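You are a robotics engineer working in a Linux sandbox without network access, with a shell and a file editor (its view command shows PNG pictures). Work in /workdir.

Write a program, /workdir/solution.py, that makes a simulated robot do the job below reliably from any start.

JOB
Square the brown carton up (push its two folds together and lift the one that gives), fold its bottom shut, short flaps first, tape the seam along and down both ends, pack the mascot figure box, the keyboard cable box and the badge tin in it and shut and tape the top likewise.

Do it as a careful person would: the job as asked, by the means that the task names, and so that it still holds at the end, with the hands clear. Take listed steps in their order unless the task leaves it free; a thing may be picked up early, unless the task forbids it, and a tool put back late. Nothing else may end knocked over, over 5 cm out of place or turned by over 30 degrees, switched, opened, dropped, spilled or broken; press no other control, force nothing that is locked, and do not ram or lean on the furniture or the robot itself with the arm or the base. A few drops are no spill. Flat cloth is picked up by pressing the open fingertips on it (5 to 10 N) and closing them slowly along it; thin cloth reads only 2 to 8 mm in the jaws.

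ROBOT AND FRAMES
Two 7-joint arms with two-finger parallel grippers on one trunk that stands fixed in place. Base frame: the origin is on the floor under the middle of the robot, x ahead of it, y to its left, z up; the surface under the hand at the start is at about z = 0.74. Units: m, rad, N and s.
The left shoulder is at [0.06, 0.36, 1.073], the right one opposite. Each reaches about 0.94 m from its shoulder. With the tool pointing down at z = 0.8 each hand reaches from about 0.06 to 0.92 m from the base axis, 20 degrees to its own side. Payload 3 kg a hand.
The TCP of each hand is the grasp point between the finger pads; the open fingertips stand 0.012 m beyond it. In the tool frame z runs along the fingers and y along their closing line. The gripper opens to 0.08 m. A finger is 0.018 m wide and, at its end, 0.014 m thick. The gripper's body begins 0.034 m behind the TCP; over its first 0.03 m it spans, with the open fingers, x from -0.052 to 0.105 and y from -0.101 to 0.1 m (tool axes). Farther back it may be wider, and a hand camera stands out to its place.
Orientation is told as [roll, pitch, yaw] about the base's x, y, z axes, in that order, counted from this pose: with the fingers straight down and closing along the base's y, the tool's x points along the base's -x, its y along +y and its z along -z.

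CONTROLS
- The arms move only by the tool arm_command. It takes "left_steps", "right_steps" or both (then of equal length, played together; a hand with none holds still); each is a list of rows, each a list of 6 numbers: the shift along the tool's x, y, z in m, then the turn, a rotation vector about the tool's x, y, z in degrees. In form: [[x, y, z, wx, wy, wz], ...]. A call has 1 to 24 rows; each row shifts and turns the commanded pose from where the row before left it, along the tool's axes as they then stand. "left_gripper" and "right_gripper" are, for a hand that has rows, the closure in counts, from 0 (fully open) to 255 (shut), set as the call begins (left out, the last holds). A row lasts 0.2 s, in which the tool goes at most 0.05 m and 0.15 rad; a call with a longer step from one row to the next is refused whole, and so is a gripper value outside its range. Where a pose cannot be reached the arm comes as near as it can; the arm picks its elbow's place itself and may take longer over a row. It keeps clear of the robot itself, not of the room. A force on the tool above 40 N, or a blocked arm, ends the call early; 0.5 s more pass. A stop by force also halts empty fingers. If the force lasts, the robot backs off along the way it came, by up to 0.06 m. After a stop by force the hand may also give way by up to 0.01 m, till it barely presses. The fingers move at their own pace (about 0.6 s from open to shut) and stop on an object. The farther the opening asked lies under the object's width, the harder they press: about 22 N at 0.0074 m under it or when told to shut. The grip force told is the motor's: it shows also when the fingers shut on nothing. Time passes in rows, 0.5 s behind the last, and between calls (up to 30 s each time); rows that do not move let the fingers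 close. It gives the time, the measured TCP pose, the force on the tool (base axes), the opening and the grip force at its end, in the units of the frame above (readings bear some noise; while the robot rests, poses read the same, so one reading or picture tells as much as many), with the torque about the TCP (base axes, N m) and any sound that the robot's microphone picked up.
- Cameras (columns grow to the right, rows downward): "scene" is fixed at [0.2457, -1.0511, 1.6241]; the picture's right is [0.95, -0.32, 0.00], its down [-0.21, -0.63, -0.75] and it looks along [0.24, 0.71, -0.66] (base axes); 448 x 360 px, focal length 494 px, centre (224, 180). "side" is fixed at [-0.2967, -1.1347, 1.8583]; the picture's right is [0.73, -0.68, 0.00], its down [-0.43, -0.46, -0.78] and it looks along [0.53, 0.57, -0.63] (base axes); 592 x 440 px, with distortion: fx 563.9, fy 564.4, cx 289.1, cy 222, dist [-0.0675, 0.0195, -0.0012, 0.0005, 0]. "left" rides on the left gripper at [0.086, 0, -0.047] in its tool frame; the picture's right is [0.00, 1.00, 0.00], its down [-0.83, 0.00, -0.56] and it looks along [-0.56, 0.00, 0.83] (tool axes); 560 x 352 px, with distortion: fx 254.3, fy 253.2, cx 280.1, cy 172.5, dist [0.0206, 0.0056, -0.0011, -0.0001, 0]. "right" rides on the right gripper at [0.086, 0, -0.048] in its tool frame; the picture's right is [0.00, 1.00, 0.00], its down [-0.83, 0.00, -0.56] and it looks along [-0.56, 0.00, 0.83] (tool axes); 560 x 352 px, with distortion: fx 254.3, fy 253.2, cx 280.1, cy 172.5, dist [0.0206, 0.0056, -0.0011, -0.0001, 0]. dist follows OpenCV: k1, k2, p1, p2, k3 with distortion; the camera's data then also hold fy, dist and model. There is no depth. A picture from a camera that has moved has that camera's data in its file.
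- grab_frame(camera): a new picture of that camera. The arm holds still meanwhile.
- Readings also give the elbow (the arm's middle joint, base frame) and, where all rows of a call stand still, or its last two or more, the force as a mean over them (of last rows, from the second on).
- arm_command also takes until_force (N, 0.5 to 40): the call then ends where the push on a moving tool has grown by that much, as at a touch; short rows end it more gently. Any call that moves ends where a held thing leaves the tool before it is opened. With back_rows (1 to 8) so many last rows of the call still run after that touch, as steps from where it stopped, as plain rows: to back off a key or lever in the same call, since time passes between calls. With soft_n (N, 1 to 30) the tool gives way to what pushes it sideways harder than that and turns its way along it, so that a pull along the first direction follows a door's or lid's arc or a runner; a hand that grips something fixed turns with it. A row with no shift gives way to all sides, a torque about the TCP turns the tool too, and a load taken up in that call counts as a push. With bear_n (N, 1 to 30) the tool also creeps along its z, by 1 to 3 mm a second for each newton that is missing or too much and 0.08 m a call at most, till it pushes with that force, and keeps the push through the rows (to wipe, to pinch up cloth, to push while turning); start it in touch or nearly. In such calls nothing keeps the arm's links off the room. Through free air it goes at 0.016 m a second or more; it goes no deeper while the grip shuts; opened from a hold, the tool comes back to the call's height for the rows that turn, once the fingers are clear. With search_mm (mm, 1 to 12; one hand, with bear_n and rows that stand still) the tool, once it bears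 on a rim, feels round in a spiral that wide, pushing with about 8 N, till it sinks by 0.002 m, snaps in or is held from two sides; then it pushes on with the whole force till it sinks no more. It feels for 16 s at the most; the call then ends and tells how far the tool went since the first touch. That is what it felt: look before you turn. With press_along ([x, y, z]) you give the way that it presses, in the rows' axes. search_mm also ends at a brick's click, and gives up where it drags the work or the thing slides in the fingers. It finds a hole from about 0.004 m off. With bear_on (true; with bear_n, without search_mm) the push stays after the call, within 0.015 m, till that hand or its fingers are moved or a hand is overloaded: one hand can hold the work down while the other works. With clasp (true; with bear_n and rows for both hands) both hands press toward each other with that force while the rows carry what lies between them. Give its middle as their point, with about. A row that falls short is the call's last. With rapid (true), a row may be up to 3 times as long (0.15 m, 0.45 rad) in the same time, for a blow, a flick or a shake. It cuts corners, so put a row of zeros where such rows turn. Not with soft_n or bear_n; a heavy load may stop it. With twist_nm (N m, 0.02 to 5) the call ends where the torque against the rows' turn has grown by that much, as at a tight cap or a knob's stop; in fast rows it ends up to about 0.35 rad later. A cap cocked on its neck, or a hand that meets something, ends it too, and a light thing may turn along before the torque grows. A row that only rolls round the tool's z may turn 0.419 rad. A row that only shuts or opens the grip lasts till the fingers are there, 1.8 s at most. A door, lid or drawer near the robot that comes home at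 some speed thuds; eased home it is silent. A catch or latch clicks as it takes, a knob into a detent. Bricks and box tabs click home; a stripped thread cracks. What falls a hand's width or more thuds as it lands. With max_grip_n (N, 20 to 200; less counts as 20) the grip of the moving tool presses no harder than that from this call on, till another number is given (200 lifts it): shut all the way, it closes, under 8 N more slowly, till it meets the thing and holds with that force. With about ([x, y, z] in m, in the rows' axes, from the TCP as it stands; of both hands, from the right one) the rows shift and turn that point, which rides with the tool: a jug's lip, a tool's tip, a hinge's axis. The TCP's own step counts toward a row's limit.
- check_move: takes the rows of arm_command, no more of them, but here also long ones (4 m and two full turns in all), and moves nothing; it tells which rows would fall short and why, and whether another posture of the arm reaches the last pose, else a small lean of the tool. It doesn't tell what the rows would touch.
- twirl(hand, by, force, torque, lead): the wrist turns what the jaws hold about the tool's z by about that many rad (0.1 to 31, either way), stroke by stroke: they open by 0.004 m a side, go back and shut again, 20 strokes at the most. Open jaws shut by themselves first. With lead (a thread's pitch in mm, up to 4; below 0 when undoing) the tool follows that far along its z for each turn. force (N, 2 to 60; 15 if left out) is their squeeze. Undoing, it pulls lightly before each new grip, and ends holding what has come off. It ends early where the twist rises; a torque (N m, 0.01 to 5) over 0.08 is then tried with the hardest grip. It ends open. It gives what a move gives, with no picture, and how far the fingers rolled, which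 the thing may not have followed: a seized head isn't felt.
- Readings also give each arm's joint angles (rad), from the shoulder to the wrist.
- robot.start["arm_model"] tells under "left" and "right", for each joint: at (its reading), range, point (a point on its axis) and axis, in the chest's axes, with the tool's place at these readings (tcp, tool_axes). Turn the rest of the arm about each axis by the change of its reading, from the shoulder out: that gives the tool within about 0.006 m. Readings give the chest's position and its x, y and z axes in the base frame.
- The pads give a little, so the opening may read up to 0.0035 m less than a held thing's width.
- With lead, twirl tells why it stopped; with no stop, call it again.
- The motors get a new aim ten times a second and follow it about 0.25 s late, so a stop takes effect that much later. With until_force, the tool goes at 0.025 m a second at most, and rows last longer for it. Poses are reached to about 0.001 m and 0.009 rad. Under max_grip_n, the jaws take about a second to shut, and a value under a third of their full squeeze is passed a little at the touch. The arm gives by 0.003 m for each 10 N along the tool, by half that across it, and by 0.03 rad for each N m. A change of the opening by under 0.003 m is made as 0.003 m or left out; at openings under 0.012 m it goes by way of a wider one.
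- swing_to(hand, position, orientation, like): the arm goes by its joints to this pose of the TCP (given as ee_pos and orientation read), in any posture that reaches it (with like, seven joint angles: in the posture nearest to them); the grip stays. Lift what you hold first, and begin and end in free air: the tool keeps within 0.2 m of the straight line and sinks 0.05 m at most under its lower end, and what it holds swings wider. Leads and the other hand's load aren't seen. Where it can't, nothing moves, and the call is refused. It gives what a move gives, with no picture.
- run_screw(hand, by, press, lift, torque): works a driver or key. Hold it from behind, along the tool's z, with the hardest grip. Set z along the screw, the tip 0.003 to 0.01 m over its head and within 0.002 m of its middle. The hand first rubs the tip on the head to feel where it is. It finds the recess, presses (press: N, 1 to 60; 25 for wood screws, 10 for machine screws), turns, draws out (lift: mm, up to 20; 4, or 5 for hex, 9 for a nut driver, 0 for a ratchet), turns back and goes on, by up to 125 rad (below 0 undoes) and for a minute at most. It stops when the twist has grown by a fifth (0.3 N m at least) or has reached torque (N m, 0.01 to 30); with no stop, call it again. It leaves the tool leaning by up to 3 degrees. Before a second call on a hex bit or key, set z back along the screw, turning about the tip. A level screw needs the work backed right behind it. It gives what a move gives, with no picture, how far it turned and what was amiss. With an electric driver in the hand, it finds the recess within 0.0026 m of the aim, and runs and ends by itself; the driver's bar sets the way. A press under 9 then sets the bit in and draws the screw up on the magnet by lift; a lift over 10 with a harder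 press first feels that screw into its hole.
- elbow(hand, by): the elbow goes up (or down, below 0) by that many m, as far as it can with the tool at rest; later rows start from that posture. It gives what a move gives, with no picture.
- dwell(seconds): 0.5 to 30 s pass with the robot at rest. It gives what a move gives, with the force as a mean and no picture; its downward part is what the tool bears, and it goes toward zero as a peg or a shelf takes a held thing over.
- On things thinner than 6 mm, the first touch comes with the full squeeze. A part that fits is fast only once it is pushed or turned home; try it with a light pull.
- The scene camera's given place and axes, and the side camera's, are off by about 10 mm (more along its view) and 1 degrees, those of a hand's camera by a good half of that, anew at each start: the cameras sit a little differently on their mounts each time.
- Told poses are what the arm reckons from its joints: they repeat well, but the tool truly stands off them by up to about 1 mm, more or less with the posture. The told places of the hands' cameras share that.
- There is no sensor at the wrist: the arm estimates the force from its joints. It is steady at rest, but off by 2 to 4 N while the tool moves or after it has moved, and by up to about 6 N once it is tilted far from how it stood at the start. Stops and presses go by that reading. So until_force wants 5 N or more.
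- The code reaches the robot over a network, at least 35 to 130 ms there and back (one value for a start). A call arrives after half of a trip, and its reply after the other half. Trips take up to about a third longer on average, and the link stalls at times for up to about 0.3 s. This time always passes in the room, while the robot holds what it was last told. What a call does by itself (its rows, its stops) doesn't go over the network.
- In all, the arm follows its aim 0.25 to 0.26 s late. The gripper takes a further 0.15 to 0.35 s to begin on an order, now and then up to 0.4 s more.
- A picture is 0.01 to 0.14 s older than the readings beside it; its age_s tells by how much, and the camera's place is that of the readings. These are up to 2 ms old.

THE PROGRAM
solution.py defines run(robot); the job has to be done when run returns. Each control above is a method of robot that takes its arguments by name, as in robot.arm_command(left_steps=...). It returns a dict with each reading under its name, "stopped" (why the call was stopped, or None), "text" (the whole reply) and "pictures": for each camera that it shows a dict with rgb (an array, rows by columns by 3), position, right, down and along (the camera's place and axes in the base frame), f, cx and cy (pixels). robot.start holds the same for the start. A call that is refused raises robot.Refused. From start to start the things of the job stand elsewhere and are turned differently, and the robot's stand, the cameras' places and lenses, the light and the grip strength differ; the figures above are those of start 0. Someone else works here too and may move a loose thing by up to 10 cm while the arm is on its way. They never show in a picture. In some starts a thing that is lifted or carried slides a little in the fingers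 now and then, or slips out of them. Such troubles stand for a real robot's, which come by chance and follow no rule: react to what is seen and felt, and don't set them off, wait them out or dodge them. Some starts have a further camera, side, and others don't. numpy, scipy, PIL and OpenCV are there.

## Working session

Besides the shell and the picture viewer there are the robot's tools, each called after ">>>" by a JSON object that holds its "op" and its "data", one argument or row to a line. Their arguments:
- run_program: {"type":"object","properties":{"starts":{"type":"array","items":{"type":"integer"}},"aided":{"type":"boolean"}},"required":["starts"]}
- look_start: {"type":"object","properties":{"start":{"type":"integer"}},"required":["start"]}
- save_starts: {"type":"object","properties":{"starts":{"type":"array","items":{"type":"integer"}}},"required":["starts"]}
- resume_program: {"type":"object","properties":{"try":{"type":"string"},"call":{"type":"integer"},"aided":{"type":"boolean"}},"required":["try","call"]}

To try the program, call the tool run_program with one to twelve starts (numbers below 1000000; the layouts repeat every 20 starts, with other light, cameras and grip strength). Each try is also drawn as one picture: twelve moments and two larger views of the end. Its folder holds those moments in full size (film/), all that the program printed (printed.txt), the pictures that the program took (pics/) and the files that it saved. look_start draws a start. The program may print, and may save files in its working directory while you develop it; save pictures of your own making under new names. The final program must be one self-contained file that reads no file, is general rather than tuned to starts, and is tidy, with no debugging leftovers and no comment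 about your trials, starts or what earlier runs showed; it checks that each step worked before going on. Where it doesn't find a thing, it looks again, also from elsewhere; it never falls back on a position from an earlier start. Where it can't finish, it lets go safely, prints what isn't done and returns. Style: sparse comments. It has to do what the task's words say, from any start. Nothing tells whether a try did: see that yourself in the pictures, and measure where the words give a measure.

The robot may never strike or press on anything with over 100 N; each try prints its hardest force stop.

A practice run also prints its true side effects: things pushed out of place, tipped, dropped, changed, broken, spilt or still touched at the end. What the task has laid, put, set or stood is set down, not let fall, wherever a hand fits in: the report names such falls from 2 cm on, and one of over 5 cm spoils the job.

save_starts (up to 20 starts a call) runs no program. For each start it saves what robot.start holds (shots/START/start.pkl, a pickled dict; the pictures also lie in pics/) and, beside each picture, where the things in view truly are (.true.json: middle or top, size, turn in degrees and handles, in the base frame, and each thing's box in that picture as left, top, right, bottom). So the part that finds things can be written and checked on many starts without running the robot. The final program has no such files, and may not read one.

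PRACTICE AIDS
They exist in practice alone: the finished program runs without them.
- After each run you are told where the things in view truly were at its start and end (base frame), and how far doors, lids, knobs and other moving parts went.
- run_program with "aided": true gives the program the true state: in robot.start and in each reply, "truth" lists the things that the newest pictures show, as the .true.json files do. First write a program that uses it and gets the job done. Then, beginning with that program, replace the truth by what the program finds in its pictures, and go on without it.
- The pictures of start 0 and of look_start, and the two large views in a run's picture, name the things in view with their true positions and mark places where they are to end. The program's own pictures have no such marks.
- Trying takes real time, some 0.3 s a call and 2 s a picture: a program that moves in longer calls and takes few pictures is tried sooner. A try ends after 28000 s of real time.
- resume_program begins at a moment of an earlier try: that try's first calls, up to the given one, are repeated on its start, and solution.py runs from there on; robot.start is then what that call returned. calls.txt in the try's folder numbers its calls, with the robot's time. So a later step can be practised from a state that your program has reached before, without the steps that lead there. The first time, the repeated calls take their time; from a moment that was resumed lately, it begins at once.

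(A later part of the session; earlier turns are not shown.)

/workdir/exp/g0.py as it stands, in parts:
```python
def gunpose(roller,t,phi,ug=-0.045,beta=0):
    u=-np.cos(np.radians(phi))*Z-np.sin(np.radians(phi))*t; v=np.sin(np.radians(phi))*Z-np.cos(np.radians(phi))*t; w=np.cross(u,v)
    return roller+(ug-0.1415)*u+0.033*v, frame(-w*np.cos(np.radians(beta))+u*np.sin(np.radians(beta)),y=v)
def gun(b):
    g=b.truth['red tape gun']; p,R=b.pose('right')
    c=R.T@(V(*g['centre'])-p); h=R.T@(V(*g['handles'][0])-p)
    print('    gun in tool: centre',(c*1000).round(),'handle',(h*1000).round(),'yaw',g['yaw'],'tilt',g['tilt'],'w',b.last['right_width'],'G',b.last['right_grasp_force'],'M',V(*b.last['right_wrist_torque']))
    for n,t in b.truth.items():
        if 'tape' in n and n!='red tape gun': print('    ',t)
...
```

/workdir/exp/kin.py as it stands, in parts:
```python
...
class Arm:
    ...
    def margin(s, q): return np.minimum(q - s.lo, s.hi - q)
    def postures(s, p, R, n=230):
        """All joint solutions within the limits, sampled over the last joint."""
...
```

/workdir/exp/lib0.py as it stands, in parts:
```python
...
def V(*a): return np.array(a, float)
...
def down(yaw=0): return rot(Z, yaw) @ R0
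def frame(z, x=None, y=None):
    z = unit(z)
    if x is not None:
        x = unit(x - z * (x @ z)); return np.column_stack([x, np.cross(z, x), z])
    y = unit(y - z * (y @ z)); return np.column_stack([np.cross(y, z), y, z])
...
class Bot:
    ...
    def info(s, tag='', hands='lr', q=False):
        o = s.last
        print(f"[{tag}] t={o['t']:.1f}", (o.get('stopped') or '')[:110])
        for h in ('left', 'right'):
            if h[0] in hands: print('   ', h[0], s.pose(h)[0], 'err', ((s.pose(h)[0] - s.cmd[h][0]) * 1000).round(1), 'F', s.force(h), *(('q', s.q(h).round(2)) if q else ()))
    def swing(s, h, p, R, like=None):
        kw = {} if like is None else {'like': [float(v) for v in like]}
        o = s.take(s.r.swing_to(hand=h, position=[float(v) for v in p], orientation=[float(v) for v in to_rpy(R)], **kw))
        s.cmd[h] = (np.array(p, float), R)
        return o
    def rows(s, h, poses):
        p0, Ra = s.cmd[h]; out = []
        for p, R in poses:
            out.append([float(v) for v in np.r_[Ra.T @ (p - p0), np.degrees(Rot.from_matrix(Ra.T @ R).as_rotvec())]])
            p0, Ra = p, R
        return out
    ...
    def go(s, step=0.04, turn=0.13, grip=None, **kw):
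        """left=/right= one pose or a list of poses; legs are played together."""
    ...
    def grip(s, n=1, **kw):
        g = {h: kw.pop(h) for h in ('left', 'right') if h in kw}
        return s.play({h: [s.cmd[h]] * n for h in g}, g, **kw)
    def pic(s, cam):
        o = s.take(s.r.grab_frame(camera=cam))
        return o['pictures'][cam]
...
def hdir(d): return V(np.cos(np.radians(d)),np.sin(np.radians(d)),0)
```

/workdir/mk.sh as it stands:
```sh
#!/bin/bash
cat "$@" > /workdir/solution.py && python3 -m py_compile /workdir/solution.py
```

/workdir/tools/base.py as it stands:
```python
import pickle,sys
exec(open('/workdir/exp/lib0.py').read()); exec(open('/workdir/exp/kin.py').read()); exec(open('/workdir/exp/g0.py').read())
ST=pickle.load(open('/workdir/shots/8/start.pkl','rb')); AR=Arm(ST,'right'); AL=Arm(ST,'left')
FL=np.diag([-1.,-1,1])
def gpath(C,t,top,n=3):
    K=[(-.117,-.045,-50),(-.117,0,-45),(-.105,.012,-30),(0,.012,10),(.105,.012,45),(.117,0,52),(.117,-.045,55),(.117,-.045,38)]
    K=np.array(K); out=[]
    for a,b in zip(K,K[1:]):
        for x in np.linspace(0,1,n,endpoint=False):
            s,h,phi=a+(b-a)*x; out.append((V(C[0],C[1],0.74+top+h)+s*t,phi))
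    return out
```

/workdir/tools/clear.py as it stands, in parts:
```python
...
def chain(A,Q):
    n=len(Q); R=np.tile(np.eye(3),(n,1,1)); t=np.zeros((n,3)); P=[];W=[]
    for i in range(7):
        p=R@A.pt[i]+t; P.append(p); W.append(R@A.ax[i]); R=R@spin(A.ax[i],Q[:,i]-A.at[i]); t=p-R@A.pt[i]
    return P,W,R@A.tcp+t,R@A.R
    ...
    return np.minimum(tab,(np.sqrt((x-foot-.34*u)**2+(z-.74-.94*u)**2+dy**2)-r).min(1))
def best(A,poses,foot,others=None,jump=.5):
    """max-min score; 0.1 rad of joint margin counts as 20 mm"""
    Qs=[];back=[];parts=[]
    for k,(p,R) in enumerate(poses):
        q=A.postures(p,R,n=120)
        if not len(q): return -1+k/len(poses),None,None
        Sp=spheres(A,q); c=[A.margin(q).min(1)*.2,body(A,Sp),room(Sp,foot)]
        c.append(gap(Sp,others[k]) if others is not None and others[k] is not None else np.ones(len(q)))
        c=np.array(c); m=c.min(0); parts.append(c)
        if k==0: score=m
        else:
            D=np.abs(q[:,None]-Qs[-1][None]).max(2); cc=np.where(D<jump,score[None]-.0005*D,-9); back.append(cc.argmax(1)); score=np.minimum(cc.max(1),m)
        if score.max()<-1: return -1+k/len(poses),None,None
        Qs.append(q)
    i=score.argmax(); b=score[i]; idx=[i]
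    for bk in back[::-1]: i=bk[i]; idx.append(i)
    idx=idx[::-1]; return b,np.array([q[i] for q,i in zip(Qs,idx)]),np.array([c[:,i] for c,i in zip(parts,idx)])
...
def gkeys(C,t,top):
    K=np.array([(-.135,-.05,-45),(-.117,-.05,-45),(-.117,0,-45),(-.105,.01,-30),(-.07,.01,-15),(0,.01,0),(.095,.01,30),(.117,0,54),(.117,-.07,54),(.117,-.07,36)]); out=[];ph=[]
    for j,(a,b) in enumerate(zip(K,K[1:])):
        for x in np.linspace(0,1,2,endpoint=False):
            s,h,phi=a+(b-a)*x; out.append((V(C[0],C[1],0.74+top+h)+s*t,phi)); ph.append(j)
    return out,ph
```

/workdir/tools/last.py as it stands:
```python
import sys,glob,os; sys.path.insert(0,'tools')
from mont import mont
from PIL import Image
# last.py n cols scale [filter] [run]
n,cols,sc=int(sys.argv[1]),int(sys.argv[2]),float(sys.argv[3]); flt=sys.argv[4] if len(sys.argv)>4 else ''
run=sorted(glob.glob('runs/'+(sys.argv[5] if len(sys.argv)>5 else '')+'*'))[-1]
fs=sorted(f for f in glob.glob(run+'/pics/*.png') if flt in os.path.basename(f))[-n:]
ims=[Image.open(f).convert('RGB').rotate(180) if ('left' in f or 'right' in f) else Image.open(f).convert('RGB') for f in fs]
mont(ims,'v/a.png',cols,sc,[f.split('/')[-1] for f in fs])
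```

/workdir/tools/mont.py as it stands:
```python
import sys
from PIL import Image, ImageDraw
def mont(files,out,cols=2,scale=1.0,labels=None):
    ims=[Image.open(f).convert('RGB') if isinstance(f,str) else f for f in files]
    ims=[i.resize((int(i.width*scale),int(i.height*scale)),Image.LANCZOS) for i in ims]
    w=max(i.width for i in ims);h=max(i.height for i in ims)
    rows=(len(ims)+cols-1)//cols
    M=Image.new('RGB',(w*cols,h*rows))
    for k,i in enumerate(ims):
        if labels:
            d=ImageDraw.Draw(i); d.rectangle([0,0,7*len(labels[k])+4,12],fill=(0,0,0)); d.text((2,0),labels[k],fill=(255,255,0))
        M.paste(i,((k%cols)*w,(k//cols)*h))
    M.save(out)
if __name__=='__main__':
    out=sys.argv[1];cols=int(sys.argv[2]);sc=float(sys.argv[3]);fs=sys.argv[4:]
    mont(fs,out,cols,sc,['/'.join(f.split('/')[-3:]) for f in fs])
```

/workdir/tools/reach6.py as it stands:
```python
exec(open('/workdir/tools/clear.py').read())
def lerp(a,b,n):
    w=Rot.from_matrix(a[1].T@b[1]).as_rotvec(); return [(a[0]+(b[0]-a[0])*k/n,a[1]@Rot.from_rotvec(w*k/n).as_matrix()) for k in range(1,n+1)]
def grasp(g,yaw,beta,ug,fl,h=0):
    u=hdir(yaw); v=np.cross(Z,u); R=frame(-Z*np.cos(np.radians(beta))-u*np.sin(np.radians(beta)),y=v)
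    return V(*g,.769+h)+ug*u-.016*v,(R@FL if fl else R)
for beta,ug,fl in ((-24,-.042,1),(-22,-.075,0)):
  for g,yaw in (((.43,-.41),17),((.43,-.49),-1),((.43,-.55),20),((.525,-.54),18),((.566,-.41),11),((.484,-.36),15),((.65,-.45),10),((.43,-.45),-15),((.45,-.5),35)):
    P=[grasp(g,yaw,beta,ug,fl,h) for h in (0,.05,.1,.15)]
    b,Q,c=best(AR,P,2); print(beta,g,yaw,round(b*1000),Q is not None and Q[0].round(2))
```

```bash
cd /workdir; cat > tools/reach9.py <<'E'
exec(open('/workdir/tools/reach6.py').read().split('for beta,ug,fl in')[0])
def path(cx,cy,psi,top,beta=-28):
    t=hdir(psi); K,ph=gkeys((cx,cy),t,top); return [(p,R@FL) for p,R in (gunpose(p,t,f,beta=beta,ug=-.042) for p,f in K)]
for cx in (.48,.52,.58):
  for cy in (-.1,-.18,-.26):
    row=[]
    for psi in (90,98,106,114,122):
        r=[]
        for top in (.179,.108):
            b,Q,P=best(AR,path(cx,cy,psi,top),2)
            r.append(f'{b*1000:4.0f}'+(str(AR.margin(Q).min(0).argmin()+1) if Q is not None else '?').join('()'))
        row.append(f'{psi}:'+''.join(r))
    print(cx,cy,' '.join(row))
for top in (.179,.108):
  b,Q,P=best(AR,path(.52,-.18,104,top),2); print(b); print(np.c_[Q,chain(AR,Q)[0][3]][::2].round(2))
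E
python3 tools/reach9.py
```

```text
0.48 -0.1 90:  -0(7)-167(?) 98:  29(7)  19(7) 106:  49(2)  35(7) 114:  52(4)  35(2) 122:  52(4)  35(1)
0.48 -0.18 90:  24(4)  19(7) 98:  30(4)  35(2) 106:  32(4)  35(4) 114:  32(4)  35(1) 122:  25(4)  33(4)
0.48 -0.26 90:  18(4)  26(2) 98:  19(4)  27(4) 106:  18(4)  26(4) 114:  10(4)  19(4) 122:-333(?)  11(4)
0.52 -0.1 90:  10(7)-111(?) 98:  38(7)  21(2) 106:  58(7)  35(7) 114:  57(5)  35(2) 122:  45(5)  35(2)
0.52 -0.18 90:  38(7)  25(2) 98:  51(4)  35(4) 106:  53(4)  35(2) 114:  50(2)  35(2) 122:  43(4)  35(2)
0.52 -0.26 90:  38(4)  35(4) 98:  41(2)  35(2) 106:  38(4)  35(4) 114:  30(2)  35(4) 122:  17(4)  27(4)
0.58 -0.1 90:  14(2)  -0(7) 98:  41(2)  29(7) 106:  63(2)  35(2) 114:  47(5)  35(5) 122:  38(2)  35(2)
0.58 -0.18 90:  41(2)  29(7) 98:  62(2)  35(2) 106:  50(5)  35(5) 114:  41(5)  35(2) 122:  36(5)  35(5)
0.58 -0.26 90:  63(2)  35(2) 98:  52(5)  35(2) 106:  43(5)  35(2) 114:  40(5)  35(2) 122:  36(5)  35(5)
0.05329549858616105
[[-1.76 -1.31  1.96  2.61 -2.42  1.32 -1.29  0.19 -0.07  1.12]
 [-1.72 -1.27  1.96  2.63 -2.41  1.31 -1.34  0.18 -0.06  1.14]
 [-1.62 -1.35  1.81  2.66 -2.5   1.18 -1.24  0.15 -0.05  1.12]
 [-1.47 -1.36  1.73  2.72 -2.5   1.2  -1.48  0.11 -0.04  1.13]
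 [-1.24 -1.45  1.68  2.76 -2.46  1.12 -1.72  0.04 -0.04  1.1 ]
 [-0.95 -1.33  1.6   2.77 -2.45  1.07 -2.2  -0.05 -0.06  1.15]
 [-0.7  -1.44  1.6   2.58 -2.45  0.83 -2.78 -0.13 -0.09  1.11]
 [-0.69 -1.41  1.68  2.46 -2.54  0.79 -3.17 -0.13 -0.1   1.11]
 [-0.75 -1.4   1.85  2.44 -2.36  0.89 -3.26 -0.12 -0.09  1.11]]
0.0350397645096988
[[ 1.06  1.07 -0.9   2.55 -2.46  1.63 -1.53  0.27 -0.13  1.18]
 [ 1.13  1.08 -0.91  2.56 -2.41  1.59 -1.53  0.25 -0.11  1.18]
 [ 1.24  1.01 -1.07  2.63 -2.5   1.52 -1.53  0.22 -0.11  1.21]
 [ 1.46  1.06 -1.19  2.7  -2.46  1.51 -1.72  0.17 -0.08  1.2 ]
 [ 1.71  1.05 -1.25  2.76 -2.41  1.49 -2.01  0.1  -0.06  1.21]
 [ 2.03  1.05 -1.31  2.77 -2.34  1.38 -2.4   0.01 -0.07  1.21]
 [ 2.39  1.39 -1.35  2.58 -2.27  0.96 -2.88 -0.11 -0.09  1.11]
 [ 2.43  1.54 -1.31  2.42 -2.34  0.8  -3.17 -0.13 -0.09  1.06]
 [ 2.36  1.54 -1.15  2.36 -2.18  0.9  -3.26 -0.11 -0.08  1.05]]
```

```bash
cd /workdir; sed -i 's/def best(A,poses,foot,others=None,jump=.5):/def best(A,poses,foot,others=None,jump=.5,flt=None):/; s/        if not len(q): return -1+k\/len(poses),None,None/        if flt is not None and len(q): q=q[flt(q)]\n        if not len(q): return -1+k\/len(poses),None,None/' tools/clear.py
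cat > tools/reach9.py <<'E'
exec(open('/workdir/tools/reach6.py').read().split('for beta,ug,fl in')[0])
def path(cx,cy,psi,top,beta=-28):
    t=hdir(psi); K,ph=gkeys((cx,cy),t,top); return [(p,R@FL) for p,R in (gunpose(p,t,f,beta=beta,ug=-.042) for p,f in K)]
F=lambda q:(np.abs(q[:,4])<1.9)
if __name__=='__main__':
 for cx in (.52,.58):
  for cy in (-.1,-.18,-.26):
    row=[]
    for psi in (66,74,82,90,98,106):
        r=[]
        for top in (.179,.108):
            b,Q,P=best(AR,path(cx,cy,psi,top),2,flt=F)
            r.append(f'{b*1000:4.0f}'+(str(AR.margin(Q).min(0).argmin()+1) if Q is not None else '?').join('()'))
        row.append(f'{psi}:'+''.join(r))
    print(cx,cy,' '.join(row))
 for top in (.179,.108):
  for p,R in path(.53,-.15,95,top)[::3]:
    q=AR.postures(p,R); E=chain(AR,q)[0][3]; q=q[(np.abs(q[:,4])<1.9)&(np.abs(q[:,2])<1.6)]
    print(len(q) and q[AR.margin(q).min(1).argmax()].round(2))
E
python3 tools/reach9.py
```

```text
0.52 -0.1 66:-389(?)-389(?) 74:-333(?)-333(?) 82:-667(?)-278(?) 90:-1000(?)-278(?) 98:-1000(?)-1000(?) 106:-1000(?)-1000(?)
0.52 -0.18 66:-722(?)-333(?) 74:-667(?)-278(?) 82:-1000(?)-278(?) 90:-1000(?)-1000(?) 98:-1000(?)-1000(?) 106:-1000(?)-1000(?)
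0.52 -0.26 66:-778(?)-222(?) 74:-1000(?)-278(?) 82:-1000(?)-1000(?) 90:-1000(?)-1000(?) 98:-1000(?)-1000(?) 106:-1000(?)-1000(?)
0.58 -0.1 66:-389(?)-389(?) 74:-333(?)-333(?) 82:-778(?)-278(?) 90:-1000(?)-778(?) 98:-1000(?)-1000(?) 106:-1000(?)-1000(?)
0.58 -0.18 66:-333(?)-333(?) 74:-778(?)-222(?) 82:-1000(?)-778(?) 90:-1000(?)-1000(?) 98:-1000(?)-1000(?) 106:-1000(?)-1000(?)
0.58 -0.26 66:-778(?)-222(?) 74:-1000(?)-778(?) 82:-1000(?)-1000(?) 90:-1000(?)-1000(?) 98:-1000(?)-1000(?) 106:-1000(?)-1000(?)
0
0
0
0
0
0
0
0
0
0
0
0
```

```bash
cd /workdir; cat > tools/reach9.py <<'E'
exec(open('/workdir/tools/reach6.py').read().split('for beta,ug,fl in')[0])
def path(cx,cy,psi,top,beta,fl,ug=-.045):
    t=hdir(psi); K,ph=gkeys((cx,cy),t,top); return [(p,R@FL if fl else R) for p,R in (gunpose(p,t,f,beta=beta,ug=ug) for p,f in K)]
F=lambda q:(q[:,4]>0)
if __name__=='__main__':
 for beta,fl in ((0,0),(-10,0),(-24,1)):
  for cx,cy in ((.52,-.1),(.52,-.2),(.58,-.1),(.58,-.2)):
    row=[]
    for psi in (70,80,90,100,110,120):
        r=[]
        for top in (.179,.108):
            b,Q,P=best(AR,path(cx,cy,psi,top,beta,fl),2,flt=F)
            r.append(f'{b*1000:4.0f}'+(str(AR.margin(Q).min(0).argmin()+1) if Q is not None else '?').join('()'))
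        row.append(f'{psi}:'+''.join(r))
    print(beta,fl,cx,cy,' '.join(row))
 for k,(p,R) in enumerate(path(.54,-.15,90,.179,-10,0)[::3]):
    q=AR.postures(p,R); q=q[(q[:,4]>0)]
    print(k,len(q) and np.r_[q[AR.margin(q).min(1).argmax()],chain(AR,q)[0][3][AR.margin(q).min(1).argmax()]].round(2))
E
python3 tools/reach9.py
```

```text
0 0 0.52 -0.1 70:-1000(?)-833(?) 80:-778(?)-556(?) 90:-778(?)-611(?) 100:-722(?)-611(?) 110:-556(?)-556(?) 120:-444(?)-444(?)
0 0 0.52 -0.2 70:-944(?)-722(?) 80:-778(?)-556(?) 90:-667(?)-611(?) 100:-500(?)-500(?) 110:-444(?)-444(?) 120:-389(?)-389(?)
0 0 0.58 -0.1 70:-778(?)-556(?) 80:-778(?)-611(?) 90:-833(?)-667(?) 100:-722(?)-611(?) 110:-556(?)-556(?) 120:-444(?)-444(?)
0 0 0.58 -0.2 70:-778(?)-556(?) 80:-833(?)-667(?) 90:-667(?)-611(?) 100:-556(?)-500(?) 110:-444(?)-444(?) 120:-389(?)-389(?)
-10 0 0.52 -0.1 70:-1000(?)-778(?) 80:-778(?)-222(?) 90:-611(?)-222(?) 100:-667(?)   6(5) 110:-556(?)   9(5) 120:-444(?)  16(5)
-10 0 0.52 -0.2 70:-1000(?)-722(?) 80:-556(?)   1(2) 90:-611(?)   8(2) 100:-556(?)  13(2) 110:-444(?)  19(5) 120:-389(?)  24(5)
-10 0 0.58 -0.1 70:-278(?)-333(?) 80:-444(?)-222(?) 90:-667(?)-278(?) 100:-667(?)   3(2) 110:-556(?)   8(5) 120:-444(?)  12(5)
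-10 0 0.58 -0.2 70:-444(?)-222(?) 80:-611(?)   1(5) 90:-667(?)   7(2) 100:-556(?)  10(2) 110:-444(?)  14(2) 120:-333(?)  21(5)
-24 1 0.52 -0.1 70:-333(?)-667(?) 80:-778(?)-611(?) 90:-611(?)-556(?) 100:-556(?)-500(?) 110:-444(?)-444(?) 120:-389(?)-389(?)
-24 1 0.52 -0.2 70:-1000(?)-722(?) 80:-667(?)-556(?) 90:-500(?)-500(?) 100:-444(?)-389(?) 110:-389(?)-389(?) 120:-333(?)-333(?)
-24 1 0.58 -0.1 70:-722(?)-667(?) 80:-667(?)-611(?) 90:-611(?)-556(?) 100:-556(?)-500(?) 110:-444(?)-389(?) 120:-389(?)-333(?)
-24 1 0.58 -0.2 70:-667(?)-611(?) 80:-611(?)-556(?) 90:-500(?)-500(?) 100:-444(?)-389(?) 110:-389(?)-389(?) 120:-333(?)-333(?)
0 [ 1.11 -1.43 -1.86  2.75  2.58  0.92 -0.37 -0.01 -0.68  1.09]
1 [ 1.11 -1.51 -1.81  2.77  2.67  0.91 -0.5  -0.01 -0.68  1.07]
2 0
3 0
4 [-1.   -1.59  1.65  2.45  0.52 -0.44 -2.52 -0.04 -0.05  1.06]
5 [ 2.73 -1.71 -1.7   2.26  2.85  1.71 -2.52  0.38 -0.41  1.02]
```

```bash
cd /workdir
cat > tools/reach10.py <<'E'
exec(open('/workdir/tools/reach9.py').read().split("if __name__")[0])
for cx,cy,psi in ((.52,-.08,86),(.56,-.16,82),(.6,-.15,79)):
  t=hdir(psi); P=path(cx,cy,psi,.179,-16,0,-.052)
  pre=[gunpose(V(cx,cy,.919+h)+s*t,t,-45,-.052,-16) for s,h in ((-.17,.08),(-.15,0))]
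  b,Q,c=best(AR,pre+P,2,flt=lambda q:q[:,1]>0); print(cx,cy,psi,b); print(np.c_[Q,chain(AR,Q)[0][3]][[0,2,8,12,16,19]].round(2))
E
python3 tools/reach10.py
cat > exp/e26.py <<'E'
def run(robot):
    b = Bot(robot); BE,UG=-16,-.052
    u=hdir(0); v=np.cross(Z,u); p=V(0.514,-0.492,0.771)+UG*u-0.016*v; R=frame(-Z*np.cos(np.radians(BE))-u*np.sin(np.radians(BE)),y=v)
    b.go(left=(V(.5,.2,1.15),down(-60)))
    b.go(right=[(p+.1*Z,R),(p,R)],grip={'right':90}); b.info('at',q=True,hands='r'); b.grip(right=255,n=3); b.go(right=(p+.03*Z,R),step=.01); gun(b); b.pic('right')
    b.go(right=(p+.3*Z+.05*X,R)); b.info('up',q=True,hands='r')
    def gp(C,psi,s,h,f): t=hdir(psi); return gunpose(C+s*t+h*Z,t,f,UG,BE)
    C=V(.56,-.16,.919)
    b.swing('right',*gp(C,82,-.17,.08,-45),like=[1.9,1.4,-1.3,2.8,-2.4,.7,1.8]); b.info('use',q=True,hands='r'); b.pic('side'); b.pic('right'); b.pic('scene'); gun(b)
    K=[(-.135,-.05,-45),(-.117,0,-45),(-.105,.01,-30),(-.07,.01,-15),(0,.01,0),(.095,.01,30),(.117,0,54),(.117,-.07,54),(.117,-.07,36),(.16,-.07,36),(.17,.08,36)]
    for cx,cy,psi in ((.52,-.08,86),(.52,-.14,86),(.56,-.16,82),(.56,-.16,76),(.56,-.16,88),(.6,-.15,79),(.6,-.1,82)):
      for top in (.919,.848):
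        P=[gp(V(cx,cy,top),psi,*k) for k in K]
        o=robot.check_move(right_steps=b.rows('right',P)); print(cx,cy,psi,top,o['text'][:150])
E
./mk.sh exp/lib0.py exp/g0.py exp/e26.py; tail -1 runs/035_start8/calls.txt
```

```text
0.52 -0.08 86 0.013706216045378227
[[ 2.22  0.93 -2.08  2.91 -2.78  0.82  1.31 -0.02 -0.13  1.3 ]
 [ 1.84  0.39 -1.5   2.94 -2.49  1.39  1.02  0.11 -0.22  1.36]
 [ 2.52  0.63 -2.09  2.91 -2.45  1.05  0.63 -0.02 -0.21  1.35]
 [ 2.65  0.48 -1.92  2.62 -2.18  1.08 -0.23 -0.01 -0.23  1.37]
 [ 1.99  0.86 -1.17  1.91 -1.84  0.72 -1.29  0.02 -0.09  1.26]
 [ 1.94  0.88 -1.06  1.96 -1.85  0.86 -1.05  0.03 -0.08  1.24]]
0.56 -0.16 82 -1.0
131 202.0 s grab_frameTraceback (most recent call last):
  File "/workdir/tools/reach10.py", line 5, in <module>
    b,Q,c=best(AR,pre+P,2,flt=lambda q:q[:,1]>0); print(cx,cy,psi,b); print(np.c_[Q,chain(AR,Q)[0][3]][[0,2,8,12,16,19]].round(2))
                                                                                    ~~~~~^^^^^^
  File "<string>", line 3, in chain
TypeError: object of type 'NoneType' has no len()
```

```bash
cd /workdir; cat > tools/reach10.py <<'E'
exec(open('/workdir/tools/reach9.py').read().split("if __name__")[0])
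for cx,cy,psi in ((.52,-.08,86),(.56,-.16,82),(.56,-.16,77),(.6,-.15,77)):
  t=hdir(psi); P=path(cx,cy,psi,.179,-16,0,-.052)
  pre=[gunpose(V(cx,cy,.919+h)+s*t,t,f,-.052,-16) for s,h,f in ((-.15,.05,-10),(-.15,0,-25),(-.14,-.03,-35))]
  b,Q,c=best(AR,pre+P,2,flt=lambda q:q[:,1]>0); print(cx,cy,psi,b)
  if Q is not None: print(np.c_[Q,chain(AR,Q)[0][3]][[0,3,7,13,17,20]].round(2))
E
python3 tools/reach10.py
```

```text
0.52 -0.08 86 0.034287989989338574
[[ 2.34  1.16 -1.97  2.81 -2.67  0.65  0.78 -0.08 -0.11  1.23]
 [ 1.97  1.2  -1.34  2.84 -2.28  0.84  1.55  0.02 -0.05  1.17]
 [ 2.1   1.21 -1.55  2.85 -2.4   0.71  1.5  -0.02 -0.06  1.18]
 [ 2.47  0.85 -1.78  2.58 -2.11  0.78 -0.04 -0.07 -0.16  1.29]
 [ 1.99  0.86 -1.17  1.91 -1.84  0.72 -1.29  0.02 -0.09  1.26]
 [ 1.94  0.88 -1.06  1.96 -1.85  0.86 -1.05  0.03 -0.08  1.24]]
0.56 -0.16 82 0.010514848509851711
[[ 2.21  0.91 -2.08  2.8  -2.8   0.84  0.68 -0.02 -0.14  1.3 ]
 [ 1.53  0.58 -1.39  2.86 -2.59  1.33  1.21  0.15 -0.18  1.33]
 [ 1.91  0.57 -1.78  2.88 -2.63  1.17  1.11  0.09 -0.19  1.35]
 [ 2.36  0.69 -1.83  2.62 -2.29  0.9   0.01 -0.01 -0.17  1.33]
 [ 2.01  1.43 -1.58  1.93 -1.71  0.21 -0.95  0.   -0.04  1.12]
 [ 2.    1.24 -1.36  2.   -1.79  0.51 -0.81  0.01 -0.05  1.16]]
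0.56 -0.16 77 0.033207361615043646
[[ 2.2   1.1  -2.    2.81 -2.68  0.68  0.73 -0.03 -0.1   1.25]
 [ 1.77  1.11 -1.36  2.85 -2.31  0.92  1.5   0.08 -0.06  1.2 ]
 [ 1.92  1.13 -1.57  2.86 -2.41  0.77  1.45  0.04 -0.06  1.21]
 [ 2.28  0.91 -1.77  2.58 -2.12  0.73  0.01 -0.04 -0.13  1.28]
 [ 1.81  0.82 -1.14  1.92 -1.87  0.75 -1.29  0.07 -0.1   1.26]
 [ 1.75  0.84 -1.03  1.97 -1.89  0.89 -1.05  0.08 -0.09  1.25]]
0.6 -0.15 77 0.04606525838523186
[[ 2.22  0.8  -2.07  2.72 -2.62  0.83  0.44 -0.   -0.16  1.32]
 [ 1.6   0.73 -1.36  2.78 -2.39  1.15  1.21  0.13 -0.13  1.3 ]
 [ 1.86  0.65 -1.66  2.79 -2.45  1.06  1.07  0.09 -0.16  1.33]
 [ 2.2   0.51 -1.7   2.49 -2.21  1.02 -0.18  0.04 -0.19  1.35]
 [ 1.61  0.79 -0.98  1.78 -1.92  0.79 -1.34  0.12 -0.1   1.26]
 [ 1.56  0.82 -0.89  1.84 -1.95  0.92 -1.1   0.13 -0.09  1.25]]
```

```bash
cd /workdir; python3 - <<'E'
s=open('/workdir/exp/e26.py').read()
s=s.replace("*gp(C,82,-.17,.08,-45),like=[1.9,1.4,-1.3,2.8,-2.4,.7,1.8]","*gp(C,70,-.15,.07,-10),like=[2.1,1.0,-1.9,2.8,-2.55,.75,.7]")
s=s.replace("K=[(-.135","K=[(-.15,0,-25),(-.135")
s=s.replace("((.52,-.08,86),(.52,-.14,86),(.56,-.16,82),(.56,-.16,76),(.56,-.16,88),(.6,-.15,79),(.6,-.1,82))","((.52,-.08,84),(.52,-.14,80),(.56,-.16,82),(.56,-.16,76),(.56,-.16,70),(.6,-.15,76),(.6,-.1,82))")
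open('/workdir/exp/e26.py','w').write(s)
E
./mk.sh exp/lib0.py exp/g0.py exp/e26.py
```

```text
(no output)
```

>>> {"op": "resume_program", "data": {
  "try": "035_start8",
  "call": 131,
  "aided": true
}}

```text
start 8: the program crashed; ended at 212 s after 7 calls; force stops 0; side effects: prize tape gun is still touched; picture: runs/036_start8/film.png
truly, at the start (base frame, m): mascot figure box middle [0.667, 0.139, 0.767], turned -80.0 degrees; brown carton inside top [0.367, -0.13, 0.818], turned -76.0 degrees; keyboard cable box middle [0.573, 0.13, 0.762], turned -84.0 degrees; badge tin middle [0.478, 0.12, 0.761], turned -84.0 degrees; prize board middle [0.573, 0.13, 0.743], turned -84.0 degrees; brown carton back top flap middle [0.533, -0.243, 0.751], turned to 0.0 degrees (shut 90.0, open 0.0); brown carton back wall middle [0.447, -0.264, 0.751], turned to 178.0 degrees (shut 90.0, open 0.0); brown carton left top flap middle [0.485, -0.069, 0.748], turned to 0.0 degrees (shut 90.0, open 0.0); purple lead middle [0.605, 0.345, 0.743]; brown carton front top flap middle [0.496, -0.097, 0.742], turned to 0.0 degrees (shut 90.0, open 0.0); brown carton back bottom flap middle [0.361, -0.286, 0.751], turned to 0.0 degrees (shut 90.0, open 0.0); brown carton right bottom flap middle [0.372, -0.314, 0.744], turned to -0.0 degrees (shut 90.0, open 0.0); brown carton left wall middle [0.403, -0.09, 0.748], turned to 2.0 degrees (shut 90.0, open 0.0); blue lead middle [0.684, 0.345, 0.743]; red tape gun middle [0.513, -0.494, 0.769], turned 0.0 degrees; carton leaflet middle [0.805, -0.258, 0.873], turned -87.0 degrees
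truly, at the end (base frame, m): brown carton middle [0.347, -0.108, 0.866], turned -108.0 degrees; mascot figure box middle [0.667, 0.139, 0.767], turned -80.0 degrees; brown carton inside top [0.42, -0.131, 0.911], turned -108.0 degrees; keyboard cable box middle [0.573, 0.13, 0.762], turned -84.0 degrees; red tape gun middle [0.563, -0.491, 1.069], turned 0.0 degrees; brown carton left bottom flap middle [0.44, -0.067, 0.913], turned to 90.0 degrees (shut 90.0, open 0.0); brown carton left wall middle [0.453, -0.031, 0.866], turned to 88.9 degrees (shut 90.0, open 0.0); brown carton front bottom flap middle [0.383, -0.119, 0.917], turned to 90.3 degrees (shut 90.0, open 0.0); brown carton left top flap middle [0.453, -0.031, 0.782], turned to 0.0 degrees (shut 90.0, open 0.0); brown carton back bottom flap middle [0.456, -0.146, 0.917], turned to 90.3 degrees (shut 90.0, open 0.0); prize board middle [0.573, 0.13, 0.743], turned -84.0 degrees; brown carton back wall middle [0.492, -0.158, 0.866], turned to 91.1 degrees (shut 90.0, open 0.0); brown carton right bottom flap middle [0.399, -0.198, 0.913], turned to 90.0 degrees (shut 90.0, open 0.0); brown carton right wall middle [0.386, -0.234, 0.866], turned to 88.9 degrees (shut 90.0, open 0.0); brown carton front top flap middle [0.348, -0.108, 0.778], turned to 1.4 degrees (shut 90.0, open 0.0); purple t-shirt middle [0.713, -0.661, 0.784], its own corners (two of the hem, then the upper outer ends) [[0.705, -0.568, 0.743], [0.731, -0.672, 0.742], [0.584, -0.581, 0.752], [0.772, -0.593, 0.741]], the middle of its top edge [0.681, -0.772, 0.745], 12% lying open
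truly, parts that move: brown carton back top flap turns from 90 (shut) to 0 (open) degrees: 0 at the start, 0 to 0 on the way, 0 at the end; brown carton back wall turns from 90 (shut) to 0 (open) degrees: 178 at the start, 91.1 to 178 on the way, 91.1 at the end; brown carton left top flap turns from 90 (shut) to 0 (open) degrees: 0 at the start, 0 to 0 on the way, 0 at the end; brown carton front top flap turns from 90 (shut) to 0 (open) degrees: 0 at the start, 0 to 1.8 on the way, 1.4 at the end; brown carton back bottom flap turns from 90 (shut) to 0 (open) degrees: 0 at the start, 0 to 90.3 on the way, 90.3 at the end; brown carton right bottom flap turns from 90 (shut) to 0 (open) degrees: -0 at the start, -0 to 90 on the way, 90 at the end; brown carton left wall turns from 90 (shut) to 0 (open) degrees: 2 at the start, 2 to 88.9 on the way, 88.9 at the end; brown carton left bottom flap turns from 90 (shut) to 0 (open) degrees: 90 at the start, 90 to 90 on the way, 90 at the end
SHORT ['row 9 (row 9: joint 2, 5 at its end (1 is at the shoulder); short by 0.009 m and 0.14 rad)']
[at] t=206.7 
    r [ 0.4633 -0.5085  0.7715] err [ 1.3 -0.5  0.5] F [2.6 0.4 0.2] q [-0.91  0.51  0.68  2.6   1.   -0.26 -1.35]
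    gun in tool: centre [-49.  17.  17.] handle [42.  0. -9.] yaw 0.0 tilt 0 w 0.0218 G 37.9 M [-0.39  0.31 -0.01]
[up] t=212.1 
    r [ 0.5119 -0.5089  1.071 ] err [-0.1 -0.9  0. ] F [ 0.1  1.7 -4.5] q [-0.48 -0.34  0.13  2.51  0.21  0.72 -0.48]
Traceback (most recent call last):
  File "solution.py", line 153, in run
    b.swing('right',*gp(C,70,-.15,.07,-10),like=[2.1,1.0,-1.9,2.8,-2.55,.75,.7]); b.info('use',q=True,hands='r'); b.pic('side'); b.pic('right'); b.pic('scene'); gun(b)
    ~~~~~~~^^^^^^^^^^^^^^^^^^^^^^^^^^^^^^^^^^^^^^^^^^^^^^^^^^^^^^^^^^^^^^^^^^^^^
  File "solution.py", line 53, in swing
    o = s.take(s.r.swing_to(hand=h, position=[float(v) for v in p], orientation=[float(v) for v in to_rpy(R)], **kw))
               ~~~~~~~~~~~~^^^^^^^^^^^^^^^^^^^^^^^^^^^^^^^^^^^^^^^^^^^^^^^^^^^^^^^^^^^^^^^^^^^^^^^^^^^^^^^^^^^^^^^^^
Refused: it found no way there; nothing moved
```

```bash
cd /workdir; cat > /tmp/t.py <<'E'
exec(open('/workdir/tools/reach9.py').read().split("if __name__")[0])
def gp(C,psi,s,h,f): t=hdir(psi); return gunpose(C+s*t+h*Z,t,f,-.052,-16)
p,R=gp(V(.56,-.16,.919),70,-.15,.07,-10); q=AR.postures(p,R); like=V(-1.04,-1,1.24,2.8,-2.55,.75,.7); q1=q[np.linalg.norm(q-like,axis=1).argmin()]; print(q1,p)
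rl=R.T@(V(.56,-.16,.989)-.15*hdir(70)-p); tl=R.T@(.1*(np.cos(np.radians(10))*Z-np.sin(np.radians(10))*hdir(70)))
q0=V(-0.48,-0.34,0.13,2.51,0.21,0.72,-0.48)
for x in np.linspace(0,1,9):
    q=q0+(q1-q0)*x; p,R,P=AR.fk(q); print(p.round(2),'roller',(p+R@rl).round(2),'tail',(p+R@tl).round(2),'z',R[:,2].round(2),'elbow',P[3].round(2))
E
python3 /tmp/t.py
```

```text
[-0.879  -1.2365  1.0773  2.8019 -2.5245  0.4701  0.577 ] [ 0.4861 -0.3631  1.1738]
[ 0.51 -0.51  1.07] roller [ 0.67 -0.55  1.17] tail [ 0.42 -0.51  1.02] z [ 0.27  0.   -0.96] elbow [ 0.04 -0.34  1.4 ]
[ 0.5  -0.5   1.11] roller [ 0.67 -0.49  1.21] tail [ 0.42 -0.53  1.06] z [ 0.27 -0.28 -0.92] elbow [ 0.01 -0.31  1.39]
[ 0.5  -0.49  1.14] roller [ 0.66 -0.42  1.23] tail [ 0.42 -0.54  1.11] z [ 0.32 -0.54 -0.78] elbow [-0.01 -0.28  1.38]
[ 0.5  -0.47  1.18] roller [ 0.65 -0.36  1.23] tail [ 0.43 -0.54  1.16] z [ 0.41 -0.73 -0.55] elbow [-0.03 -0.25  1.37]
[ 0.5  -0.45  1.2 ] roller [ 0.63 -0.3   1.22] tail [ 0.43 -0.52  1.21] z [ 0.51 -0.82 -0.27] elbow [-0.05 -0.21  1.34]
[ 0.5  -0.42  1.22] roller [ 0.61 -0.26  1.17] tail [ 0.44 -0.49  1.25] z [ 0.61 -0.79 -0.01] elbow [-0.06 -0.18  1.32]
[ 0.49 -0.39  1.21] roller [ 0.58 -0.24  1.11] tail [ 0.45 -0.45  1.28] z [ 0.72 -0.67  0.19] elbow [-0.07 -0.15  1.29]
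[ 0.49 -0.37  1.2 ] roller [ 0.55 -0.26  1.05] tail [ 0.47 -0.41  1.28] z [ 0.81 -0.52  0.28] elbow [-0.07 -0.12  1.25]
[ 0.49 -0.36  1.17] roller [ 0.51 -0.3   0.99] tail [ 0.48 -0.38  1.27] z [ 0.89 -0.37  0.27] elbow [-0.07 -0.09  1.21]
```

```bash
cd /workdir; cat > exp/e26.py <<'E'
def run(robot):
    b = Bot(robot); BE,UG=-16,-.052
    def gp(C,psi,s,h,f): t=hdir(psi); return gunpose(C+s*t+h*Z,t,f,UG,BE)
    C=V(.56,-.16,.919); b.pic('right')
    b.swing('left',V(.5,.2,1.15),down(-60),like=[0,0,0,2.2,0,1,0]); b.info('l',q=True,hands='l')
    b.swing('right',*gp(C,70,-.15,.07,-10),like=[-1.04,-1.0,1.24,2.8,-2.55,.75,.7]); b.info('use',q=True,hands='r'); b.pic('side'); b.pic('right'); b.pic('scene'); gun(b)
    K=[(-.15,0,-25),(-.135,-.05,-45),(-.117,0,-45),(-.105,.01,-30),(-.07,.01,-15),(0,.01,0),(.095,.01,30),(.117,0,54),(.117,-.07,54),(.117,-.07,36),(.16,-.07,36),(.17,.08,36)]
    for cx,cy,psi in ((.52,-.08,84),(.52,-.14,80),(.56,-.16,82),(.56,-.16,76),(.56,-.16,70),(.6,-.15,76),(.6,-.1,82)):
      for top in (.919,.848):
        P=[gp(V(cx,cy,top),psi,*k) for k in K]
        o=robot.check_move(right_steps=b.rows('right',P)); print(cx,cy,psi,top,o['text'][:150])
E
./mk.sh exp/lib0.py exp/g0.py exp/e26.py; tail -1 runs/036_start8/calls.txt
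```

```text
137 212.1 s arm_command
```

>>> {"op": "resume_program", "data": {
  "try": "036_start8",
  "call": 137,
  "aided": true
}}

```text
start 8: the program ran to its end; ended at 227 s after 20 calls; force stops 0; side effects: prize tape gun is still touched; picture: runs/037_start8/film.png
truly, at the start (base frame, m): mascot figure box middle [0.667, 0.139, 0.767], turned -80.0 degrees; brown carton inside top [0.367, -0.13, 0.818], turned -76.0 degrees; keyboard cable box middle [0.573, 0.13, 0.762], turned -84.0 degrees; badge tin middle [0.478, 0.12, 0.761], turned -84.0 degrees; prize board middle [0.573, 0.13, 0.743], turned -84.0 degrees; brown carton back top flap middle [0.533, -0.243, 0.751], turned to 0.0 degrees (shut 90.0, open 0.0); brown carton back wall middle [0.447, -0.264, 0.751], turned to 178.0 degrees (shut 90.0, open 0.0); brown carton left top flap middle [0.485, -0.069, 0.748], turned to 0.0 degrees (shut 90.0, open 0.0); purple lead middle [0.605, 0.345, 0.743]; brown carton front top flap middle [0.496, -0.097, 0.742], turned to 0.0 degrees (shut 90.0, open 0.0); brown carton back bottom flap middle [0.361, -0.286, 0.751], turned to 0.0 degrees (shut 90.0, open 0.0); brown carton right bottom flap middle [0.372, -0.314, 0.744], turned to -0.0 degrees (shut 90.0, open 0.0); brown carton left wall middle [0.403, -0.09, 0.748], turned to 2.0 degrees (shut 90.0, open 0.0); blue lead middle [0.684, 0.345, 0.743]; red tape gun middle [0.513, -0.494, 0.769], turned 0.0 degrees; carton leaflet middle [0.805, -0.258, 0.873], turned -87.0 degrees
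truly, at the end (base frame, m): brown carton middle [0.347, -0.108, 0.866], turned -108.0 degrees; mascot figure box middle [0.667, 0.139, 0.767], turned -80.0 degrees; brown carton inside top [0.42, -0.131, 0.911], turned -108.0 degrees; red tape gun middle [0.51, -0.382, 1.13], turned -5.0 degrees; brown carton right bottom flap middle [0.399, -0.198, 0.913], turned to 90.0 degrees (shut 90.0, open 0.0); brown carton back bottom flap middle [0.456, -0.146, 0.917], turned to 90.3 degrees (shut 90.0, open 0.0); brown carton right wall middle [0.386, -0.234, 0.866], turned to 88.9 degrees (shut 90.0, open 0.0); brown carton left bottom flap middle [0.44, -0.067, 0.913], turned to 90.0 degrees (shut 90.0, open 0.0); brown carton front bottom flap middle [0.383, -0.119, 0.917], turned to 90.3 degrees (shut 90.0, open 0.0); brown carton back wall middle [0.492, -0.158, 0.866], turned to 91.1 degrees (shut 90.0, open 0.0); brown carton left wall middle [0.453, -0.031, 0.866], turned to 88.9 degrees (shut 90.0, open 0.0); prize board middle [0.573, 0.13, 0.743], turned -84.0 degrees; brown carton right top flap middle [0.386, -0.234, 0.782], turned to -0.0 degrees (shut 90.0, open 0.0); brown carton left top flap middle [0.453, -0.031, 0.782], turned to 0.0 degrees (shut 90.0, open 0.0); brown carton back top flap middle [0.491, -0.158, 0.778], turned to 1.4 degrees (shut 90.0, open 0.0)
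truly, parts that move: brown carton back top flap turns from 90 (shut) to 0 (open) degrees: 0 at the start, 0 to 1.4 on the way, 1.4 at the end; brown carton back wall turns from 90 (shut) to 0 (open) degrees: 178 at the start, 91.1 to 178 on the way, 91.1 at the end; brown carton left top flap turns from 90 (shut) to 0 (open) degrees: 0 at the start, 0 to 0 on the way, 0 at the end; brown carton front top flap turns from 90 (shut) to 0 (open) degrees: 0 at the start, 0 to 1.4 on the way, 1.4 at the end; brown carton back bottom flap turns from 90 (shut) to 0 (open) degrees: 0 at the start, 0 to 90.3 on the way, 90.3 at the end; brown carton right bottom flap turns from 90 (shut) to 0 (open) degrees: -0 at the start, -0 to 90 on the way, 90 at the end; brown carton left wall turns from 90 (shut) to 0 (open) degrees: 2 at the start, 2 to 88.9 on the way, 88.9 at the end; brown carton left bottom flap turns from 90 (shut) to 0 (open) degrees: 90 at the start, 90 to 90 on the way, 90 at the end
[l] t=219.0 
    l [0.5003 0.1999 1.1504] err [ 0.3 -0.1  0.4] F [-1.5  0.   0.4] q [ 0.51 -0.29 -0.14  2.18 -0.04  1.25 -0.66]
[use] t=224.5 
    r [ 0.486  -0.3636  1.1731] err [-0.1 -0.5 -0.7] F [ 2.1  0.3 -4. ] q [-0.83 -1.16  1.02  2.82 -2.49  0.52  0.46]
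    gun in tool: centre [-48.  16.  16.] handle [41. -1. -9.] yaw -5.0 tilt 122 w 0.0218 G 37.8 M [0.15 0.35 0.01]
0.52 -0.08 84 0.919 every row is in reach
0.52 -0.08 84 0.848 every row is in reach
0.52 -0.14 80 0.919 every row is in reach
0.52 -0.14 80 0.848 right hand would fall short: row 2, 3 (row 2: the arm would meet the robot's body; short by 0.075 m and 0.244 rad; another posture of the arm reaches 
0.56 -0.16 82 0.919 every row is in reach
0.56 -0.16 82 0.848 every row is in reach
0.56 -0.16 76 0.919 every row is in reach
0.56 -0.16 76 0.848 every row is in reach
0.56 -0.16 70 0.919 right hand would fall short: row 12 (row 12: the arm would meet the other arm; short by 0.012 m and 0.0 rad; another posture of the arm reaches the la
0.56 -0.16 70 0.848 every row is in reach
0.6 -0.15 76 0.919 every row is in reach
0.6 -0.15 76 0.848 every row is in reach
0.6 -0.1 82 0.919 right hand would fall short: row 12 (row 12: the arm would meet the other arm; short by 0.046 m and 0.0 rad; no clear posture reaches the last pose fr
0.6 -0.1 82 0.848 every row is in reach
```

```bash
cd /workdir
python3 tools/last.py 4 2 1.1
```

```text
(no output)
```

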